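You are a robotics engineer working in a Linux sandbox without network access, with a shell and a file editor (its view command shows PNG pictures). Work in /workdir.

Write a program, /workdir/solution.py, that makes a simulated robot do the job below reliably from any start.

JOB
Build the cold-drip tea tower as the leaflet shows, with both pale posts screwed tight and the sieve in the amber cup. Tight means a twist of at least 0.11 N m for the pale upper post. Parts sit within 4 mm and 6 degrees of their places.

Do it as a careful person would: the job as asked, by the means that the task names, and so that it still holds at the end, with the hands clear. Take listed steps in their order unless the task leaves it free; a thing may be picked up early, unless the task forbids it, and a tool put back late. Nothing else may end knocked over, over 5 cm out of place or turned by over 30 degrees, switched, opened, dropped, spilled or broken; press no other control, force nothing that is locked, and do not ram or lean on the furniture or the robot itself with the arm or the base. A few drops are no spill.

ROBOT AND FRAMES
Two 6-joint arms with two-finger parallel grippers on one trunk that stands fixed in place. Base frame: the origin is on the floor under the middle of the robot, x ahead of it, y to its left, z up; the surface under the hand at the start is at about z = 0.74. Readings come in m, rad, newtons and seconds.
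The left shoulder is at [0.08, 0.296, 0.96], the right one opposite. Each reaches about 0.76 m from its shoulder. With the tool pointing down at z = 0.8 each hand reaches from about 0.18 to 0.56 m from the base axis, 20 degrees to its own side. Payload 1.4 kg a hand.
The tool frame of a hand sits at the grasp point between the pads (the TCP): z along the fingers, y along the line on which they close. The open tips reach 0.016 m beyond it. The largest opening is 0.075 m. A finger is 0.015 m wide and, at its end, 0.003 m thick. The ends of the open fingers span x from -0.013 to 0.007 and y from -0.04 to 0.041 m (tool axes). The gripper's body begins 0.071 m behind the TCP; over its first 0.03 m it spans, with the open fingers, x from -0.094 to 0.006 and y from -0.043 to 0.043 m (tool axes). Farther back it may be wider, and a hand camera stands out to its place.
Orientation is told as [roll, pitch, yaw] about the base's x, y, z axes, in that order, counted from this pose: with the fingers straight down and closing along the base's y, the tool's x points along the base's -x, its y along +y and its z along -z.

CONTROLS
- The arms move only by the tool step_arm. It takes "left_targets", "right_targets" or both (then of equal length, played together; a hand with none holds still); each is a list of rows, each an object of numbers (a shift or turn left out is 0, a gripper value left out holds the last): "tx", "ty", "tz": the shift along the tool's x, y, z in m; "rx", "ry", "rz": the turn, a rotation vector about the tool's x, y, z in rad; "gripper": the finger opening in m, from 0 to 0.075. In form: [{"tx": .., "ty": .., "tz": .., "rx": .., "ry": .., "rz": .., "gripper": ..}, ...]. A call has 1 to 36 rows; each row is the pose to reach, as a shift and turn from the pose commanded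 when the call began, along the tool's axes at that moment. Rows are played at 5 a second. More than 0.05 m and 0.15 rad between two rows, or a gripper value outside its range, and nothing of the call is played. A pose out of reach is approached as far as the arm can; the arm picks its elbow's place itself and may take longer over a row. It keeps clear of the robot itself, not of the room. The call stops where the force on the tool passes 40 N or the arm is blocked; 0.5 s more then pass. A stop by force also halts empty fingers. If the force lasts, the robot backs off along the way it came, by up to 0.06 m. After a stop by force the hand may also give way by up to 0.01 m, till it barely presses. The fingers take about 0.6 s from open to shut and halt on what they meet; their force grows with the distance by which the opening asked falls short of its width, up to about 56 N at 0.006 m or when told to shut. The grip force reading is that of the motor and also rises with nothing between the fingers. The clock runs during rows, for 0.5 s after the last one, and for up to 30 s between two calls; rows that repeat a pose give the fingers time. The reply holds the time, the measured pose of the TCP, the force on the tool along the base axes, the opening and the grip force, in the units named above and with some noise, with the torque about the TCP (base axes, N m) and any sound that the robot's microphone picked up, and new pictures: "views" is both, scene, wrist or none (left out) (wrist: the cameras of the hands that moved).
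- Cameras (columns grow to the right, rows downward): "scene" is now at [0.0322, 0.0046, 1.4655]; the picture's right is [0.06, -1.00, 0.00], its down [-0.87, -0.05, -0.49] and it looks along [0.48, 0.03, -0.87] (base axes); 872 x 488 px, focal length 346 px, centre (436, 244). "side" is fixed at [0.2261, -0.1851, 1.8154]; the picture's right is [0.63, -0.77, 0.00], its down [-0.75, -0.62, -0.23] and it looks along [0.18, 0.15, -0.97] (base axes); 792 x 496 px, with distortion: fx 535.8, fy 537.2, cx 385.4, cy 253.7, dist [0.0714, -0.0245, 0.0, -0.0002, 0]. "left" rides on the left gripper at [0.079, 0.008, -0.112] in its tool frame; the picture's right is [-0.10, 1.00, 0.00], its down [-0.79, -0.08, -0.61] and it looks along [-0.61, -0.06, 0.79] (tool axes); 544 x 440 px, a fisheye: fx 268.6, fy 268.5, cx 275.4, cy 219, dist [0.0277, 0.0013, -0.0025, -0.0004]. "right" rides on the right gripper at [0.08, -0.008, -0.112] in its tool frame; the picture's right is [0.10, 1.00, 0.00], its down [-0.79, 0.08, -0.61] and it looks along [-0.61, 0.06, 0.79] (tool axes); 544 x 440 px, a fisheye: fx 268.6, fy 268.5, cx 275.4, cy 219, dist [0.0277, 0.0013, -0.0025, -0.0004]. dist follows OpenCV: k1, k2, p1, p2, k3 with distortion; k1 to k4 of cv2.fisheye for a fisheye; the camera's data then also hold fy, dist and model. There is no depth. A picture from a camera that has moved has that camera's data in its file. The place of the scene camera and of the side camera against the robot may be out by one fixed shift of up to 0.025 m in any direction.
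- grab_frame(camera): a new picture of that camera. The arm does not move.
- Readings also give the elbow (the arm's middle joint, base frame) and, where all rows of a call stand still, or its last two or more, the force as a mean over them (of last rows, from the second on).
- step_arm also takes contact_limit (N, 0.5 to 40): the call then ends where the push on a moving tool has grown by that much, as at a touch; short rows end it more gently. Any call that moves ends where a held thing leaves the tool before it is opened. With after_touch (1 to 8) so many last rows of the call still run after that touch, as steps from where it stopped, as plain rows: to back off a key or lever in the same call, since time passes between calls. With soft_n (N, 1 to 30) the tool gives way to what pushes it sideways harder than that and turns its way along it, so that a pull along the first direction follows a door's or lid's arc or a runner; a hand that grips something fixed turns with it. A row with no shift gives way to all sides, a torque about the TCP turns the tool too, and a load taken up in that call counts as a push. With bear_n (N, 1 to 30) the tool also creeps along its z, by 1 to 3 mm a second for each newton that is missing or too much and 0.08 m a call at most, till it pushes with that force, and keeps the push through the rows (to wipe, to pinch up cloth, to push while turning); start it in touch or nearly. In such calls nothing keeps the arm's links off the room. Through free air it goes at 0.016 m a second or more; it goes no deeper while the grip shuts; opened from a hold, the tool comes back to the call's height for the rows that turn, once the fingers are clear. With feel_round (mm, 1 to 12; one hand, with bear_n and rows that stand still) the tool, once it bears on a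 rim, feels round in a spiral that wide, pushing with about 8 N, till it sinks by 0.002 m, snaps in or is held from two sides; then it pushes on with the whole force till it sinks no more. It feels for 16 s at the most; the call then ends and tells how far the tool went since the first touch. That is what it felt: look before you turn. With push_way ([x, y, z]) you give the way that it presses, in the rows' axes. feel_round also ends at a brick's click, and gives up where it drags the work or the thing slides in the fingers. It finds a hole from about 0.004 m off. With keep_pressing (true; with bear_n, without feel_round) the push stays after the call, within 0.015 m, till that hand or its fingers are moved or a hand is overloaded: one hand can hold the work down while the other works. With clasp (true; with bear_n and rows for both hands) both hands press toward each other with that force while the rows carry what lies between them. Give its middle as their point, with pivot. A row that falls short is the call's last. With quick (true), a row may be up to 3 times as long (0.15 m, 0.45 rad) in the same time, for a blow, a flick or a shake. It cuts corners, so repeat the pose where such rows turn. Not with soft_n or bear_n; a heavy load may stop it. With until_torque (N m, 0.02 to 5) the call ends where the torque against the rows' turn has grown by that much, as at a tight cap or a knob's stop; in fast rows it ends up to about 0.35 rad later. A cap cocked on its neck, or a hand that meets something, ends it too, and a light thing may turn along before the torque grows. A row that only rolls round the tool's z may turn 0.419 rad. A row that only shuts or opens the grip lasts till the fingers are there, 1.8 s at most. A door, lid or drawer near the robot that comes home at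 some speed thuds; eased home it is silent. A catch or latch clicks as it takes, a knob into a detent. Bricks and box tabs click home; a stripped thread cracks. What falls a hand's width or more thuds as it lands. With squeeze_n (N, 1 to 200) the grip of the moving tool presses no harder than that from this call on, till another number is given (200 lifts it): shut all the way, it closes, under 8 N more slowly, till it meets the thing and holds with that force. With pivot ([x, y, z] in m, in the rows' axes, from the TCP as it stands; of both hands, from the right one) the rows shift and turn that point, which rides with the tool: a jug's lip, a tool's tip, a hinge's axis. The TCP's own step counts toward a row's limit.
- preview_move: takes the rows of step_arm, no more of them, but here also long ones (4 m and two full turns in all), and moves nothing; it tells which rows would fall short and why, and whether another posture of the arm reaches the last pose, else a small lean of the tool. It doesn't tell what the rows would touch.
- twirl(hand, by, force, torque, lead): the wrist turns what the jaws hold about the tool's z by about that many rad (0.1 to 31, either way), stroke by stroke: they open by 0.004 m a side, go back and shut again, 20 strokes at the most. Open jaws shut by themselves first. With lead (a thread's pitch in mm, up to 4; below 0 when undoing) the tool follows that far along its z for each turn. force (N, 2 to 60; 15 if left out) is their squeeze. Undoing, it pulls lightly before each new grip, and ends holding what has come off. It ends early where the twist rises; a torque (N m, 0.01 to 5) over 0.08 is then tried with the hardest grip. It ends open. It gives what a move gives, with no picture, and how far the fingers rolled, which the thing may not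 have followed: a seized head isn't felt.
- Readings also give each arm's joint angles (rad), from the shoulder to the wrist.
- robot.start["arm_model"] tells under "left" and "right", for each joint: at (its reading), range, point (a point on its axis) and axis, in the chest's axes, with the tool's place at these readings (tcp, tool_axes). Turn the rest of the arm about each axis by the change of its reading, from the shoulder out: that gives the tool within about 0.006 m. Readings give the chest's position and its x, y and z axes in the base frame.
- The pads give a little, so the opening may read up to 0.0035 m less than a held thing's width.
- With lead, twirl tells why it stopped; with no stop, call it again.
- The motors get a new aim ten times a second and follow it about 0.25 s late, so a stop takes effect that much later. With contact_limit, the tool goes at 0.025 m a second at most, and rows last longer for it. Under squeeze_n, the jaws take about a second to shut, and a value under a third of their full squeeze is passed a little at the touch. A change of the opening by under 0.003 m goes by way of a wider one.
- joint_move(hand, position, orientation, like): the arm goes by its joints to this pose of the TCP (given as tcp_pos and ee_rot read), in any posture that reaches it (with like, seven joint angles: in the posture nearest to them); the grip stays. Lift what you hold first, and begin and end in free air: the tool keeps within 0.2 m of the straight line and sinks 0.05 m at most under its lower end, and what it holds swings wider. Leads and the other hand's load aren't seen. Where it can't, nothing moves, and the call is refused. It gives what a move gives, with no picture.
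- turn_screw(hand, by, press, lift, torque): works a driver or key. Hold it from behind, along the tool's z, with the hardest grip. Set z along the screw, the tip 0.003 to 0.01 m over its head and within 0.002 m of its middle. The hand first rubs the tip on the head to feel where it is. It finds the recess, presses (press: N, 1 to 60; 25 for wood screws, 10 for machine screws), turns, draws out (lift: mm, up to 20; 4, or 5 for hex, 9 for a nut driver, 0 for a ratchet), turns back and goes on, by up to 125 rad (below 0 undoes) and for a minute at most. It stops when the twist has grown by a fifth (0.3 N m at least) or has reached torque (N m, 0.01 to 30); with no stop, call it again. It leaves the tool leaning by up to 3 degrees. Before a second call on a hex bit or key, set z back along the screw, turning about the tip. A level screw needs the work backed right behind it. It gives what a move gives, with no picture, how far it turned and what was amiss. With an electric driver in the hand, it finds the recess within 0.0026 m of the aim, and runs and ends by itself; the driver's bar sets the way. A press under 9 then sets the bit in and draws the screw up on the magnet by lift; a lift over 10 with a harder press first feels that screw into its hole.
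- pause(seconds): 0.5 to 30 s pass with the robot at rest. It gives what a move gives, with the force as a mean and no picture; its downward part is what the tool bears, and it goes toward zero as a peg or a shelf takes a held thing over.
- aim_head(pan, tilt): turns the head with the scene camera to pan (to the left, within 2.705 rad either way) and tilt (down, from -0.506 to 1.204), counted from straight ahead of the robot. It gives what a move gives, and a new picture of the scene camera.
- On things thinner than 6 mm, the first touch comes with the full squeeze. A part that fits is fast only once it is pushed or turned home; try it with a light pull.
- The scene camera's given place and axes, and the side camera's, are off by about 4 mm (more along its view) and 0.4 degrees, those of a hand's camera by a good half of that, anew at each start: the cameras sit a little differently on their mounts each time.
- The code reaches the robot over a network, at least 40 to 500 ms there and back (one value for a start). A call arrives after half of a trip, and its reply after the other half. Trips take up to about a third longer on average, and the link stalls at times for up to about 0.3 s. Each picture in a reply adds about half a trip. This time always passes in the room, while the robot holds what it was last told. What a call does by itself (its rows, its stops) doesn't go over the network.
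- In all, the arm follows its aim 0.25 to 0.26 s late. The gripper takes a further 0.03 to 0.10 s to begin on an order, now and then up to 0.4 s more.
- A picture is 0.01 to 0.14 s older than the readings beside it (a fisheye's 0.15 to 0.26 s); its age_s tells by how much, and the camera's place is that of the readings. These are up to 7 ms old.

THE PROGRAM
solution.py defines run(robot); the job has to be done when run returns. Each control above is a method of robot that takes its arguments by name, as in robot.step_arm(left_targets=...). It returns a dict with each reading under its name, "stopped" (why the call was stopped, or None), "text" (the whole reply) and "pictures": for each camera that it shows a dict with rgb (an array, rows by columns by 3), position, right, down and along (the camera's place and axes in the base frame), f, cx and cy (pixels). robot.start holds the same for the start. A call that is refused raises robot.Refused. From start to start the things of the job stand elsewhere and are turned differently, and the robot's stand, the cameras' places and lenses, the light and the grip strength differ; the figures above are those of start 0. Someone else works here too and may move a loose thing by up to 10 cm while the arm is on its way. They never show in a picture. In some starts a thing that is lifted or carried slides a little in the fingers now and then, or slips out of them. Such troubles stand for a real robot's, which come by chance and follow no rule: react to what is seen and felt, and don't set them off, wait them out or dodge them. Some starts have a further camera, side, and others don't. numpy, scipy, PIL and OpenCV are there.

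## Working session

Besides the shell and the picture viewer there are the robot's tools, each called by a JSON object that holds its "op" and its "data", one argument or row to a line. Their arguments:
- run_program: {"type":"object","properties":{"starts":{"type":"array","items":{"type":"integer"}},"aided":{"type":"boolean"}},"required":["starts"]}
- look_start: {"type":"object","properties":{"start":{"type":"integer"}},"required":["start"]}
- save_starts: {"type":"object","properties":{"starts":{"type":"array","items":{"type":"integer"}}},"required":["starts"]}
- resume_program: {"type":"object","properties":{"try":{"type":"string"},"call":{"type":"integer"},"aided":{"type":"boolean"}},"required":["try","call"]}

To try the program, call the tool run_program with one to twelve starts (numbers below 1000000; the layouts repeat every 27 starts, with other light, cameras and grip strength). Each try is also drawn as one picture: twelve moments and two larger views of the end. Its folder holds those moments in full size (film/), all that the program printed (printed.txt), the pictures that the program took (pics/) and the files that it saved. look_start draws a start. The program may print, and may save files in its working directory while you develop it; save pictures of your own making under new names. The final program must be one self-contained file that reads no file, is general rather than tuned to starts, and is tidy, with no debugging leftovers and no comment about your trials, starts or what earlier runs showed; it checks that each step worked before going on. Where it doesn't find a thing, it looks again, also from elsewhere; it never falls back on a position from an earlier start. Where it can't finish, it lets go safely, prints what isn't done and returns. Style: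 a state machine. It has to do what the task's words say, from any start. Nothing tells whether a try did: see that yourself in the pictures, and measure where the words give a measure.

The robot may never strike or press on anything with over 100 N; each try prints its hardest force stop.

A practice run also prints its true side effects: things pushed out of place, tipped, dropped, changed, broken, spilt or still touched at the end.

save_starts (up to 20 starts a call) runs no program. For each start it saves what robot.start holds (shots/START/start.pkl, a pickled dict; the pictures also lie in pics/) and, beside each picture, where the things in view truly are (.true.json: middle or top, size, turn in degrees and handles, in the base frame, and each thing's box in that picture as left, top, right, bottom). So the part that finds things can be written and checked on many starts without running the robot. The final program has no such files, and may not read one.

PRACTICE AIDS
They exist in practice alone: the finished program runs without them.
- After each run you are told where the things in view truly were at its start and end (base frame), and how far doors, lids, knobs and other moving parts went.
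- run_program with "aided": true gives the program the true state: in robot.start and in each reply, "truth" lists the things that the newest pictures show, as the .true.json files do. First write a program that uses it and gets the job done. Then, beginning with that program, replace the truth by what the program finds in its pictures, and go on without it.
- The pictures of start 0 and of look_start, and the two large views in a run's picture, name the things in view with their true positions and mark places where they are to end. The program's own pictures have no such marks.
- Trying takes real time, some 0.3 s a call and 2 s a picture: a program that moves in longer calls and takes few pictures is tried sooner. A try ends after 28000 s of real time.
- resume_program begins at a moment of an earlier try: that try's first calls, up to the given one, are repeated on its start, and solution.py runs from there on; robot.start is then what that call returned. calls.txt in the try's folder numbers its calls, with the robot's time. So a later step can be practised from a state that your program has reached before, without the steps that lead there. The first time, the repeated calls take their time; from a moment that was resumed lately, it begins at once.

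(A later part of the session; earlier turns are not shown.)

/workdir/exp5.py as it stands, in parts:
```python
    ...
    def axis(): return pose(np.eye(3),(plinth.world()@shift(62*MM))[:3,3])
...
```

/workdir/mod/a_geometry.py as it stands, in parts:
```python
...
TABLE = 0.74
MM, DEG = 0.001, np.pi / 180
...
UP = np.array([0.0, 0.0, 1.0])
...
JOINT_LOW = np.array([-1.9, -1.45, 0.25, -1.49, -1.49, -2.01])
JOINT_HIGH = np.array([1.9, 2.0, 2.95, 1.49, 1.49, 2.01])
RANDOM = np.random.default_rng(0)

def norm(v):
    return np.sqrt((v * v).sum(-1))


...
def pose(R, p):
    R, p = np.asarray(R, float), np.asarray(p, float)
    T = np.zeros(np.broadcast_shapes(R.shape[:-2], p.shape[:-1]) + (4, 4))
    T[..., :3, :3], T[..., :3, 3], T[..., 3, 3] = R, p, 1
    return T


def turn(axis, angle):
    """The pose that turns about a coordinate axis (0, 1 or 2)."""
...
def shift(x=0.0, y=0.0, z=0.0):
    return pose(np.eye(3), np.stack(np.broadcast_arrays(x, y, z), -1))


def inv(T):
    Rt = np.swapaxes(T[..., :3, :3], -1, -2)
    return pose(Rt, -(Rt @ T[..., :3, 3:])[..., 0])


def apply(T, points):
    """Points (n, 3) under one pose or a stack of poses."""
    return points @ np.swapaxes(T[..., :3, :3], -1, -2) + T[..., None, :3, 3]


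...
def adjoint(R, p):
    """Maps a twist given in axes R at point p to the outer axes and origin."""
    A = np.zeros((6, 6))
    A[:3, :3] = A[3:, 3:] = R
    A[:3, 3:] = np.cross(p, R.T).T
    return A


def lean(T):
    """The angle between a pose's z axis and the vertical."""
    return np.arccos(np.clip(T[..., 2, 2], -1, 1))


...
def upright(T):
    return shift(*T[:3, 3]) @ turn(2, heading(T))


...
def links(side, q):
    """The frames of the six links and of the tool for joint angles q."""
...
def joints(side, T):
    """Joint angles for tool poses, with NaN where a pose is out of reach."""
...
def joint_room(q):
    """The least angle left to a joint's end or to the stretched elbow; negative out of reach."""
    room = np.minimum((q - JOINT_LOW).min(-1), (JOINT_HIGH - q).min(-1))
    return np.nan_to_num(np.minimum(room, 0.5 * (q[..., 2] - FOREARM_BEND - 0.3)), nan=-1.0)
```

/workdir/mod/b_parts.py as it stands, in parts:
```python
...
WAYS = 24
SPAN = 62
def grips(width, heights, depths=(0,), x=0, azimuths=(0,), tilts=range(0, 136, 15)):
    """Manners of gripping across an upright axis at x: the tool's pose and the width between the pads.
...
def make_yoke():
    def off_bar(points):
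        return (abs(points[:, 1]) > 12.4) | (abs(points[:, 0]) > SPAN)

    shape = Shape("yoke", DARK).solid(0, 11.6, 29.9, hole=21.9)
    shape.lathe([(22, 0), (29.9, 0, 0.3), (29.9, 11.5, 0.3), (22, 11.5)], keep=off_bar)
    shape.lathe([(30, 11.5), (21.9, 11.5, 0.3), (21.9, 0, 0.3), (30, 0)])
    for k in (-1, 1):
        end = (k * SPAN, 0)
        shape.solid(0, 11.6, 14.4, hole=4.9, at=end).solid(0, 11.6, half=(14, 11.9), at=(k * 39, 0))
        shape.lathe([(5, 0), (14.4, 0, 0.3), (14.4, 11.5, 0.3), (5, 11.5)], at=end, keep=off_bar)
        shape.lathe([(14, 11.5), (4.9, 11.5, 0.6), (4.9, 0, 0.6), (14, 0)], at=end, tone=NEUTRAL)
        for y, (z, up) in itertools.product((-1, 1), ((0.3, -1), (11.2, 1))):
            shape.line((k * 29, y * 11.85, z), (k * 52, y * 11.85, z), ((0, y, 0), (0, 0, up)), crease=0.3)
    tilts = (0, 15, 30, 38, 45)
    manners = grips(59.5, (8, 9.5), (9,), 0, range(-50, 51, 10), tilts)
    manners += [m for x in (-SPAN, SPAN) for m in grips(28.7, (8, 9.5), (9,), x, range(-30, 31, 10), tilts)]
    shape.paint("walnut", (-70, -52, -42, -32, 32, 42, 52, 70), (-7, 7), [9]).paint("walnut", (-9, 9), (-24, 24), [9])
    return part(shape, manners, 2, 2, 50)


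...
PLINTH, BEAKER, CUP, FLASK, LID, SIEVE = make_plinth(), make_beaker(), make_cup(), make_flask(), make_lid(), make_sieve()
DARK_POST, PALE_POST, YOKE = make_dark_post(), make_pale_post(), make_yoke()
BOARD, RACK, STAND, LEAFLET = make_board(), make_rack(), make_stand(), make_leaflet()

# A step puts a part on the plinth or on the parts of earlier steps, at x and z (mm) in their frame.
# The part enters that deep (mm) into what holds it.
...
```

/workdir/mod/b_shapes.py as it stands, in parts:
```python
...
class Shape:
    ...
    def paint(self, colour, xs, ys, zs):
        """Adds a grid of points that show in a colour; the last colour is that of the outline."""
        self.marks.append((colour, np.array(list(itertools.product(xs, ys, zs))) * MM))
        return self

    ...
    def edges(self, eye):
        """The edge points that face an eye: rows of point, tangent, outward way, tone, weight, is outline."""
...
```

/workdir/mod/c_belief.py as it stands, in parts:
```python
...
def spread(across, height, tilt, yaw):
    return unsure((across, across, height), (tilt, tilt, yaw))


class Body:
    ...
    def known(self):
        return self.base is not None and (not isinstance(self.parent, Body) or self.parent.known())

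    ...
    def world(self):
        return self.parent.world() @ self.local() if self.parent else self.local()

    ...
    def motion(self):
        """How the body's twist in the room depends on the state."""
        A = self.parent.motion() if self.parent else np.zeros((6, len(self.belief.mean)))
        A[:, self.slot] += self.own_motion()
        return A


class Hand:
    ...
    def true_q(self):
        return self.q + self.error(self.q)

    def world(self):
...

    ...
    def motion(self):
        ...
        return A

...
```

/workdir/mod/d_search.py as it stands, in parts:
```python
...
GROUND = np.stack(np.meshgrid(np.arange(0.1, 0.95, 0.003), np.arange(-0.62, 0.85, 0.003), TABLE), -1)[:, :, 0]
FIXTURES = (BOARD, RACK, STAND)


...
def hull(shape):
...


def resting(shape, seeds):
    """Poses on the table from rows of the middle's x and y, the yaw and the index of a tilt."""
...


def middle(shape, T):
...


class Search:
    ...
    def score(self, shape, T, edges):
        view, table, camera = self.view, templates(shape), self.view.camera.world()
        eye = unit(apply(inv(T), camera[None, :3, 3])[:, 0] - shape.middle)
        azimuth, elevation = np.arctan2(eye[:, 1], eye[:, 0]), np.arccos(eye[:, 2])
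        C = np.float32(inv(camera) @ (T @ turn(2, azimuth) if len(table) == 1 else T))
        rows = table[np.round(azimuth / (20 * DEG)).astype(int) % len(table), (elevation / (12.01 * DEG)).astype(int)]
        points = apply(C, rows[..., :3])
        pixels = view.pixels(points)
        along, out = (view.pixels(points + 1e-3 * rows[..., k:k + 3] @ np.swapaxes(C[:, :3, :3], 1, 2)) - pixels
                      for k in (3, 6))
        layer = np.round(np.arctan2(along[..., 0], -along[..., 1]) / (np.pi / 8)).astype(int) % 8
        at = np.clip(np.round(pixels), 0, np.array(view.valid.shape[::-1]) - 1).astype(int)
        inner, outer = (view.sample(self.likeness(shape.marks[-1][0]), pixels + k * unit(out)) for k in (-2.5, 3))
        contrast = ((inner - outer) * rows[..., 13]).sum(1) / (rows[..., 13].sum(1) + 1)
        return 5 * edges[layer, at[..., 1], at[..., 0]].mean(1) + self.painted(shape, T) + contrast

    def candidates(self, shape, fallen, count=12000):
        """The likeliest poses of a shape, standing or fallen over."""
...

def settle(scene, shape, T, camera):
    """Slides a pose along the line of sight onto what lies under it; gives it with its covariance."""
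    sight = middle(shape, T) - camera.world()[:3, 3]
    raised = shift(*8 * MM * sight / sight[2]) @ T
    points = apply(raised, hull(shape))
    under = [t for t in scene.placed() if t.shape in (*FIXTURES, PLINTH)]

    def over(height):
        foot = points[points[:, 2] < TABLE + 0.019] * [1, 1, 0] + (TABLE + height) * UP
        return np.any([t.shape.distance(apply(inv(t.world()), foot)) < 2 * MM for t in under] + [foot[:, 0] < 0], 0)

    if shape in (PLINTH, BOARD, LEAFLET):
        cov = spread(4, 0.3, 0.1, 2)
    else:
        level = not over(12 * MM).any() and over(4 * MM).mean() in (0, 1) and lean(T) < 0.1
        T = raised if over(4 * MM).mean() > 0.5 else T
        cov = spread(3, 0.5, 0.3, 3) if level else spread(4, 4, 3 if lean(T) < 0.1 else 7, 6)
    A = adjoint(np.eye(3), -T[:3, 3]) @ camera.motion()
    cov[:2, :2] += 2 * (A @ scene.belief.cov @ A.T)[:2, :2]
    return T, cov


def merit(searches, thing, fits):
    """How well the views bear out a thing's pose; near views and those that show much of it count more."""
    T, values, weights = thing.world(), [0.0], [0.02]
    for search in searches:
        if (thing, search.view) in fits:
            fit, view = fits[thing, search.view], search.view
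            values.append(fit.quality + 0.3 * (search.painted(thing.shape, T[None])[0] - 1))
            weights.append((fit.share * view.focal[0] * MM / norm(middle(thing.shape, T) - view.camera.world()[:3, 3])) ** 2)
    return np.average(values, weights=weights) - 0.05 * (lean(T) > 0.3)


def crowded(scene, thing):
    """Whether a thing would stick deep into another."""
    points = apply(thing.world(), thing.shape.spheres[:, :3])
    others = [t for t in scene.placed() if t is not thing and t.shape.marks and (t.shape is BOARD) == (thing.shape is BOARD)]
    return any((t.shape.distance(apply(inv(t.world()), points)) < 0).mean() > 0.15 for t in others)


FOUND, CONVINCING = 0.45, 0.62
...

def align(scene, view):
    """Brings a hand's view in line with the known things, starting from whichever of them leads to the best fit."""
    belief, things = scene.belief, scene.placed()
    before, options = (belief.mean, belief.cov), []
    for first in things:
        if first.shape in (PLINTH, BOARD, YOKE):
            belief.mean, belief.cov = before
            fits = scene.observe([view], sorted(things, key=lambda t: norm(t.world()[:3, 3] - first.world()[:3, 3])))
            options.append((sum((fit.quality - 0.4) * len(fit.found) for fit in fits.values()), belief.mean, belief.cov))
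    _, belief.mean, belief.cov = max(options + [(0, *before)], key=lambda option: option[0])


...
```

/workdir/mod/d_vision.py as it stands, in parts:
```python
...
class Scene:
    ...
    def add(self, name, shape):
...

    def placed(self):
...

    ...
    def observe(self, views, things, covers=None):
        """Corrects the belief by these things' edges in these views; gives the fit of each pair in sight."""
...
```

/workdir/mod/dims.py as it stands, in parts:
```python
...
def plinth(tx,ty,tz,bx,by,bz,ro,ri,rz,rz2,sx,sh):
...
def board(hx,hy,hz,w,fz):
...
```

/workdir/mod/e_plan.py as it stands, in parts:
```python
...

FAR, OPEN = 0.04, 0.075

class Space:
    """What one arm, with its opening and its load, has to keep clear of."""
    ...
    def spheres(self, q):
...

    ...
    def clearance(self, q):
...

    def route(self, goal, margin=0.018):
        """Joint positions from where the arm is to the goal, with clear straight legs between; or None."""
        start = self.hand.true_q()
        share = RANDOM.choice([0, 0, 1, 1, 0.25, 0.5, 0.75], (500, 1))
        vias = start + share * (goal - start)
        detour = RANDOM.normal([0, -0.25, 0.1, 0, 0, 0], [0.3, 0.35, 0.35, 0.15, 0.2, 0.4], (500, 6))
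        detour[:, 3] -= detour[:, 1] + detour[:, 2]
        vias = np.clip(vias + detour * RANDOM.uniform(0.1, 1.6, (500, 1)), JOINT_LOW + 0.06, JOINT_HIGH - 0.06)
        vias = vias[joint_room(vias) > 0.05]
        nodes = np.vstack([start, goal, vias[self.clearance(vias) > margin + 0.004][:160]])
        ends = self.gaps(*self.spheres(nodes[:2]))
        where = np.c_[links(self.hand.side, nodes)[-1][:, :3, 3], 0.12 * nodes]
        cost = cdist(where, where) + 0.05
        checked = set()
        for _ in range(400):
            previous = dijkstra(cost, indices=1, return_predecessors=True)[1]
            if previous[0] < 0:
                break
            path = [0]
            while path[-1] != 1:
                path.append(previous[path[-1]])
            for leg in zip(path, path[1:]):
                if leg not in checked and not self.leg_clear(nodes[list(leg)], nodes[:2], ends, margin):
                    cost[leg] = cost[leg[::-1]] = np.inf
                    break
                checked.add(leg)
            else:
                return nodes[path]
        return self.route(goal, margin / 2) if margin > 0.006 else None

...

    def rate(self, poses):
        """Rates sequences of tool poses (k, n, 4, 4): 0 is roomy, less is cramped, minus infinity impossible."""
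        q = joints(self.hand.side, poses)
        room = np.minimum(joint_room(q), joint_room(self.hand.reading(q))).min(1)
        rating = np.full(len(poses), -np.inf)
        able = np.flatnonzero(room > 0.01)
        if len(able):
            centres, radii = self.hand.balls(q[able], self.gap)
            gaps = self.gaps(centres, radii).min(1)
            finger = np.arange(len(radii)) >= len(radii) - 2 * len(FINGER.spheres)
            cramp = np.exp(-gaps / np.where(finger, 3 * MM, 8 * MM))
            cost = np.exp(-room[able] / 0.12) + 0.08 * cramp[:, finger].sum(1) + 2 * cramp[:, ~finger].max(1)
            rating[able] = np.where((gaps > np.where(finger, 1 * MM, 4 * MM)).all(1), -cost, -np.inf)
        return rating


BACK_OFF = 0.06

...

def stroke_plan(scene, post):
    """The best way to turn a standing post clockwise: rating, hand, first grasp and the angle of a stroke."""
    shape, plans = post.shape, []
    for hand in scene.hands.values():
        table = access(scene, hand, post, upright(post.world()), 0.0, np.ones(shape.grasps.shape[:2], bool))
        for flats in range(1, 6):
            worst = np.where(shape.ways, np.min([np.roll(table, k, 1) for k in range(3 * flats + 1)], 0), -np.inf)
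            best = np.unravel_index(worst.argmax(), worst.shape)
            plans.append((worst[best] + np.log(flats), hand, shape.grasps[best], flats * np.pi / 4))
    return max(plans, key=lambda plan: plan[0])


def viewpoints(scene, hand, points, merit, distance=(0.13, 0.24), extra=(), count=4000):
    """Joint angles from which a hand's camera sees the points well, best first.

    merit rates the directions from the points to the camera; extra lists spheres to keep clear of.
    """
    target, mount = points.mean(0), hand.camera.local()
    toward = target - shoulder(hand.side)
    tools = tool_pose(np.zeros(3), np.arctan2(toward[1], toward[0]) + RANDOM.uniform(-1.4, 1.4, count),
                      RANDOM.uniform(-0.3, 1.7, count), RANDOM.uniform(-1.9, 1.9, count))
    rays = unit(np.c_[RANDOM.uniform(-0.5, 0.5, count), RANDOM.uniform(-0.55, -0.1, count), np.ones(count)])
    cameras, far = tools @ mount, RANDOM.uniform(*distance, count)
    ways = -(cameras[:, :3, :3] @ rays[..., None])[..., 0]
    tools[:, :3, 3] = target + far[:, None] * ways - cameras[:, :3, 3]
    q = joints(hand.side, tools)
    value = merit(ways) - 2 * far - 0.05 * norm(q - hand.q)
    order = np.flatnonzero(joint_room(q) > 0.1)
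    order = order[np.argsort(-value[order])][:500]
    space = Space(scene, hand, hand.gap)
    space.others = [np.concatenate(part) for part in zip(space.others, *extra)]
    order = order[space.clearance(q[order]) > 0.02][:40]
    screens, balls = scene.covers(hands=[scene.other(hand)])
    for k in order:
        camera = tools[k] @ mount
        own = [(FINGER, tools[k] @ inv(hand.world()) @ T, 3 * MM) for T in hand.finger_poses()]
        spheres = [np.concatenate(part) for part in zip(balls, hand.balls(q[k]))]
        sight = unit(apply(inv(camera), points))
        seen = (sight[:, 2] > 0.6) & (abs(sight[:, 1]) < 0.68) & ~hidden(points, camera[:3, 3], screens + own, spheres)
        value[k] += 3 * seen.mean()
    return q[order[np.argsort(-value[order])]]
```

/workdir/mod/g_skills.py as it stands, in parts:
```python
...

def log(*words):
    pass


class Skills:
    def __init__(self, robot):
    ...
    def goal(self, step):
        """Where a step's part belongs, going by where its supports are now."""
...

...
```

```bash
cd /workdir; cp -r mod mod_0720; python3 - <<'E'
import re
def sub(path,a,b,n=1):
    s=open(path).read(); assert s.count(a)>=1,(path,a); open(path,'w').write(s.replace(a,b) if n==0 else s.replace(a,b,n))
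P='mod/b_parts.py'
sub(P,'''    shape.paint("walnut", (-70, -52''','''    manners += [m for x in (-48, 48) for m in grips(57, (8, 9.5), (9,), x, (80, 90, 100), (0, 15, 30, 45, 55))]
    shape.paint("walnut", (-70, -52''')
s=open(P).read(); i=s.index('# A step puts a part')
open(P,'w').write(s[:i]+'''# A step puts a part at a pose in the frame of the plinth or of parts of earlier steps, which it enters that deep.
Step = collections.namedtuple("Step", "name shape on at entry")
STEPS = [Step(name, shape, on, shift(x * MM, 0, z * MM), entry * MM) for name, shape, on, x, z, entry in (
    ("beaker", BEAKER, ("plinth",), 0, 26, 5),
    ("first dark post", DARK_POST, ("plinth",), SPAN, 9.5, 16.5),
    ("second dark post", DARK_POST, ("plinth",), -SPAN, 9.5, 16.5),
    ("lower yoke", YOKE, ("first dark post", "second dark post"), 0, 96.3, 25),
    ("first pale post", PALE_POST, ("first dark post",), 0, 113.5, 8),
    ("second pale post", PALE_POST, ("second dark post",), 0, 113.5, 8),
    ("amber cup", CUP, ("lower yoke",), 0, -10, 22),
    ("sieve", SIEVE, ("amber cup",), 0, 26.3, 34),
    ("upper yoke", YOKE, ("first pale post", "second pale post"), 0, 77.6, 16),
    ("blue flask", FLASK, ("upper yoke",), 0, -11.5, 23),
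    ("lid", LID, ("blue flask",), 0, 66, 7),
)]
SCREWED_DOWN = 108.4 * MM
''')
P='mod/d_search.py'
sub(P,'''        return 5 * edges[layer, at[..., 1], at[..., 0]].mean(1) + self.painted(shape, T) + contrast''','''        contrast *= shape.marks[-1][0] != "maple"
        return 5 * edges[layer, at[..., 1], at[..., 0]].mean(1) + self.painted(shape, T) + contrast''')
s=open(P).read(); i=s.index('def settle('); j=s.index('def align(')
open(P,'w').write(s[:i]+'''def settle(scene, shape, T, camera):
    """Slides a pose along the line of sight onto what lies under it; gives it with its covariance."""
    sight = middle(shape, T) - camera.world()[:3, 3]
    under = [t for t in scene.placed() if t.shape in (*FIXTURES, PLINTH)]

    def raised(height):
        return shift(*height * sight / sight[2]) @ T

    def over(floor, height):
        foot = apply(raised(floor), hull(shape))
        foot = foot[foot[:, 2] < TABLE + floor + 0.011] * [1, 1, 0] + (TABLE + height) * UP
        return np.any([t.shape.distance(apply(inv(t.world()), foot)) < 2 * MM for t in under] + [foot[:, 0] < 0], 0)

    if shape in (PLINTH, BOARD, LEAFLET):
        cov = spread(4, 0.3, 0.1, 2)
    else:
        on_board, on_plinth = over(8 * MM, 4 * MM).mean(), over(25 * MM, 22 * MM).mean()
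        level = not over(8 * MM, 12 * MM).any() and on_board in (0, 1) and lean(T) < 0.1 and shape is not DARK_POST
        T = raised(25 * MM if on_plinth > 0.6 and shape is not DARK_POST else 8 * MM if on_board > 0.5 else 0)
        cov = spread(3, 0.5, 0.3, 3) if level else spread(4, 4, 3 if lean(T) < 0.1 else 7, 6)
        if shape in (DARK_POST, PALE_POST) and lean(T) < 0.1:
            boards = [t.world() for t in under if t.shape is BOARD and on_board > 0.5]
            nearest = min(boards, key=lambda board: norm(board[:3, 3] - T[:3, 3]), default=T)
            T, cov[5, 5] = pose(upright(nearest)[:3, :3], T[:3, 3]), (12 * DEG) ** 2
    A = adjoint(np.eye(3), -T[:3, 3]) @ camera.motion()
    cov[:2, :2] += 2 * (A @ scene.belief.cov @ A.T)[:2, :2]
    return T, cov


FOUND, CONVINCING = 0.45, 0.62
Finding = collections.namedtuple("Finding", "merit sure base mean cov")


def judge(scene, searches, thing):
    """Fits a thing to the views and tells how well they bear it out; near views that show much of it count more."""
    fits = scene.observe([search.view for search in searches], [thing])
    T, rows = thing.world(), [(0.0, 0.02, 0.0, False)]
    for search in searches:
        if (thing, search.view) in fits:
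            fit, view = fits[thing, search.view], search.view
            distance = norm(middle(thing.shape, T) - view.camera.world()[:3, 3])
            rows.append((fit.quality, (fit.share * view.focal[0] * MM / distance) ** 2,
                         search.painted(thing.shape, T[None])[0], distance < 7 * thing.shape.radius and fit.share > 0.4))
    quality, weight, painted, near = np.array(rows).T
    merit = np.average(quality, weights=weight) + 0.3 * (painted[weight >= 0.2 * weight.max()].max() - 1)
    merit -= 0.05 * (lean(T) > 0.3)
    sure = near.any() or merit > CONVINCING and lean(T) < 0.3
    return Finding(merit, sure, thing.base, scene.belief.mean, scene.belief.cov)


def crowded(scene, thing):
    """Whether a thing would stick deep into another."""
    points = apply(thing.world(), thing.shape.spheres[:, :3])
    others = [t for t in scene.placed() if t is not thing and t.shape.marks and (t.shape is BOARD) == (thing.shape is BOARD)]
    return any((t.shape.distance(apply(inv(t.world()), points)) < 0).mean() > 0.15 for t in others)


def find(scene, searches, thing, hints=()):
    """Puts a thing at the pose that the views bear out best, or nowhere; tells whether that is sure.

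    The hinted poses are tried first, then those that a search of each view gives.
    """
    belief, shape = scene.belief, thing.shape
    best = start = Finding(FOUND, False, None, belief.mean, belief.cov)

    def restore(finding):
        thing.base, thing.parent, belief.mean, belief.cov = finding.base, None, finding.mean.copy(), finding.cov.copy()

    def guesses():
        for T in hints:
            yield searches, T, spread(4, 3, 3, 4)
        for search, fallen in itertools.product(searches, (False, True)):
            if best.merit > CONVINCING and not fallen:
                return
            for T in search.candidates(shape, fallen):
                yield sorted(searches, key=lambda s: s is not search), *settle(scene, shape, T, search.view.camera)

    restore(start)
    for order, T, cov in guesses():
        thing.put(T, cov)
        if not crowded(scene, thing):
            best = max(best, judge(scene, order, thing), key=lambda finding: finding.merit)
        restore(start)
    restore(best)
    log("find", thing.name, best.merit, best.sure, thing.known() and (np.round(middle(shape, thing.world()), 3), lean(thing.world()) / DEG))
    return best.sure


'''+s[j:])
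sub(P,'FIXTURES = (BOARD, RACK, STAND)\n','FIXTURES = (BOARD, RACK, STAND)\n')
sub('mod/a_geometry.py','''def norm(v):''','''def log(*words):
    pass


def norm(v):''')
P='mod/e_plan.py'
s=open(P).read(); i=s.index('    def route(self'); j=s.index('    def rate(self')
open(P,'w').write(s[:i]+'''    def lowest(self, q):
        centres, radii = self.spheres(q)
        return (centres[..., 2] - radii).min(-1)

    def climb(self, q):
        """The joint angles with the tool straight above where it is at q, over all loose parts if it gets there."""
        rise = min(HIGH + 0.005 - self.lowest(q), 0.12)
        for height in np.arange(rise, 0.005, -0.015):
            top = joints(self.hand.side, shift(z=height) @ links(self.hand.side, q)[-1])
            if joint_room(top) > 0.03 and self.leg_clear(np.array([q, top]), q[None], MARGIN):
                return top
        return q

    def route(self, goal):
        """Joint positions from where the arm is to the goal, with clear straight legs between; or None.

        An empty hand keeps above the loose parts where it can, since they may have been moved.
        """
        start = self.hand.true_q()
        if not self.load and abs(goal - start).max() > 0.1:
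            nodes = self.connect(self.climb(start), self.climb(goal), MARGIN, HIGH)
            if nodes is not None:
                return np.vstack([start, nodes, goal])
        routes = (self.connect(start, goal, MARGIN / k) for k in (1, 2, 4))
        return next((nodes for nodes in routes if nodes is not None), None)

    def connect(self, start, goal, margin, floor=0.0):
        """The shortest clear way through a net of random joint positions; or None."""
        share = RANDOM.choice([0, 0, 1, 1, 0.25, 0.5, 0.75], (500, 1))
        vias = start + share * (goal - start)
        detour = RANDOM.normal([0, -0.25, 0.1, 0, 0, 0], [0.3, 0.35, 0.35, 0.15, 0.2, 0.4], (500, 6))
        detour[:, 3] -= detour[:, 1] + detour[:, 2]
        vias = np.clip(vias + detour * RANDOM.uniform(0.1, 1.6, (500, 1)), JOINT_LOW + 0.06, JOINT_HIGH - 0.06)
        vias = vias[joint_room(vias) > 0.05]
        nodes = np.vstack([start, goal, vias[(self.clearance(vias) > margin + 0.004) & (self.lowest(vias) > floor)][:160]])
        where = np.c_[links(self.hand.side, nodes)[-1][:, :3, 3], 0.12 * nodes]
        cost = cdist(where, where) + 0.05
        checked = set()
        for _ in range(400):
            previous = dijkstra(cost, indices=1, return_predecessors=True)[1]
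            if previous[0] < 0:
                break
            path = [0]
            while path[-1] != 1:
                path.append(previous[path[-1]])
            for leg in zip(path, path[1:]):
                if leg not in checked and not self.leg_clear(nodes[list(leg)], nodes[:2], margin, floor):
                    cost[leg] = cost[leg[::-1]] = np.inf
                    break
                checked.add(leg)
            else:
                return nodes[path]
        return None

    def leg_clear(self, leg, tips, margin, floor=0.0):
        """Whether a leg keeps the margin and the floor; near the route's tips it need only do as well as they do."""
        q = np.linspace(*leg, int(abs(leg[1] - leg[0]) @ [0.7, 0.7, 0.5, 0.25, 0.2, 0.12] / 0.02) + 3)
        centres, radii = self.spheres(np.vstack([tips, q]))
        gaps, lowest, n = self.gaps(centres, radii), (centres[..., 2] - radii).min(-1), len(tips)
        ease = 0.08 * norm(q - tips[:, None]) - 1.5 * MM
        return ((gaps[n:] > np.minimum((gaps[:n, None] + ease[..., None]).min(0), margin)).all()
                and (lowest[n:] > np.minimum((lowest[:n, None] + ease).min(0), floor) - 0.005).all())

'''+s[j:])
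sub(P,'FAR, OPEN = 0.04, 0.075','FAR, MARGIN, OPEN = 0.04, 0.018, 0.075\nHIGH = TABLE + 0.145')
s=open(P).read(); i=s.index('BACK_OFF = 0.06'); j=s.index('def stroke_plan(')
open(P,'w').write(s[:i]+'''BACK_OFF, LIFT = 0.06, 0.035


def opening(width):
    return min(width + 0.018, OPEN)


def access(scene, hand, part, poses, tools, width, rise):
    """Rates tool poses for taking a part or leaving it there; poses is where it lies, but for turns that leave it alike."""
    coming = tools[:, None] @ shift(z=np.linspace(-BACK_OFF, 0, 5))
    rating = Space(scene, hand, opening(width), [part], [(part.shape, poses)], alone=True).rate(coming)
    able = np.isfinite(rating)
    rising = shift(z=np.array([0.5, 1]) * rise) @ tools[able, None]
    rating[able] += 0.5 * Space(scene, hand, width, [part], alone=True).rate(rising)
    return rating


def grasp_ratings(scene, hand, part, T, rise, wanted):
    """Rates a part's wanted grasps, by manner and way, with the part at pose T."""
    shape, table = part.shape, np.full(wanted.shape, -np.inf)
    for width in np.unique(shape.widths):
        chosen = wanted & (shape.widths == width)[:, None]
        table[chosen] = access(scene, hand, part, T, T @ shape.grasps[chosen], width, rise)
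    return table


Option = collections.namedtuple("Option", "hand part ratings")
Transfer = collections.namedtuple("Transfer", "rating hand part grasp width")


def take_option(scene, hand, part, T, chance=0.0):
    """Rates all grasps for taking a part at pose T; those near its axis and from above are better.

    chance blurs the ratings, so that another grasp gets its turn.
    """
    shape = part.shape
    table = grasp_ratings(scene, hand, part, T, LIFT, np.ones((len(shape.grasps), 1), bool) & shape.ways)
    table -= 8 * norm(shape.grasps[..., :2, 3]) + 0.3 * (1 + shape.grasps[..., 2, 2])
    return Option(hand, part, table + chance * RANDOM.standard_normal(table.shape))


def transfer(scene, option, goal, rise):
    """The best grasp of an option by which its part can also be left at a goal."""
    hand, part, take = option
    shape, turns = part.shape, range(0, WAYS, WAYS // part.shape.fold)
    leave = grasp_ratings(scene, hand, part, goal, rise, np.any([np.roll(np.isfinite(take), k, 1) for k in turns], 0))
    both = take + np.max([np.roll(leave, -k, 1) for k in turns], 0)
    manner, way = np.unravel_index(both.argmax(), both.shape)
    return Transfer(both.max(), hand, part, shape.grasps[manner, way], shape.widths[manner])


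def delivery(scene, hand, goal, rise):
    """How well a hand can leave what it holds at a goal, and with which turn about the goal's axis."""
    part = hand.held
    turns = turn(2, np.arange(part.shape.fold) * 2 * np.pi / part.shape.fold)
    rating = access(scene, hand, part, goal, goal @ turns @ inv(part.local()), hand.gap, rise)
    return rating.max(), turns[rating.argmax()]


def free_places(scene, plinth, part, count):
    """Poses at which a part can rest on the table or on a board, near the plinth and clear of everything."""
    shape, n = part.shape, 1500
    tilts = [k for k, tilt in enumerate(shape.tilts) if (tilt == 0 and shape is not FLASK)
             or (tilt == 90 * DEG and (shape is FLASK or lean(part.world()) > 1))]
    y = plinth.world()[1, 3] + RANDOM.uniform(-0.33, 0.33, n)
    poses = resting(shape, np.c_[RANDOM.uniform(0.28, 0.58, n), y, RANDOM.uniform(-np.pi, np.pi, n), RANDOM.choice(tilts, n)])
    points, room = apply(poses, shape.spheres[:, :3]), np.full(n, FAR)
    for thing in scene.placed():
        local = apply(inv(thing.world()), points)
        apart = thing.shape.distance(local)
        if thing.shape is BOARD:
            inside = (thing.shape.high[:2] - 0.005 - abs(local[..., :2])).min(-1)
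            poses[inside.min(1) > 0, 2, 3] += 8 * MM
            apart = np.where(inside.min(1, keepdims=True) > 0, inside + 0.01, np.maximum(-inside - 0.005, 0))
        if thing is not part:
            room = np.minimum(room, (apart - shape.spheres[:, 3]).min(1))
    order = np.argsort(RANDOM.uniform(0, 0.02, n) - room)
    return poses[order[room[order] > 0.012][:count]]


def onward(scene, part, T, goal, rise):
    """How well a part that rests at pose T could be brought to a goal from there."""
    return max(transfer(scene, take_option(scene, hand, part, T), goal, rise).rating for hand in scene.hands.values())


'''+s[j:])
sub(P,'''access(scene, hand, post, upright(post.world()), 0.0, np.ones''','''grasp_ratings(scene, hand, post, upright(post.world()), 0.0, np.ones''')
sub(P,'''def access(scene, hand, part, poses, tools, width, rise):
    """Rates tool poses for taking a part or leaving it there; poses is where it lies, but for turns that leave it alike."""''','''def access(scene, hand, part, T, tools, width, rise):
    """Rates tool poses for taking a part at pose T or leaving it there."""''')
sub(P,'[(part.shape, poses)]','[(part.shape, T)]')
sub(P,'''distance=(0.13, 0.24), extra=(), count=4000):''','''distance, floor=0.0, extra=(), count=4000):''')
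sub(P,'''    order = order[np.argsort(-value[order])][:500]
    space = Space(scene, hand, hand.gap)
''','''    space = Space(scene, hand, OPEN)
    order = order[space.lowest(q[order]) > floor]
    order = order[np.argsort(-value[order])][:500]
''')
E
grep -n "def viewpoints" -A8 mod/e_plan.py
```

```text
227:def viewpoints(scene, hand, points, merit, distance, floor=0.0, extra=(), count=4000):
228-    """Joint angles from which a hand's camera sees the points well, best first.
229-
230-    merit rates the directions from the points to the camera; extra lists spheres to keep clear of.
231-    """
232-    target, mount = points.mean(0), hand.camera.local()
233-    toward = target - shoulder(hand.side)
234-    tools = tool_pose(np.zeros(3), np.arctan2(toward[1], toward[0]) + RANDOM.uniform(-1.4, 1.4, count),
235-                      RANDOM.uniform(-0.3, 1.7, count), RANDOM.uniform(-1.9, 1.9, count))
```

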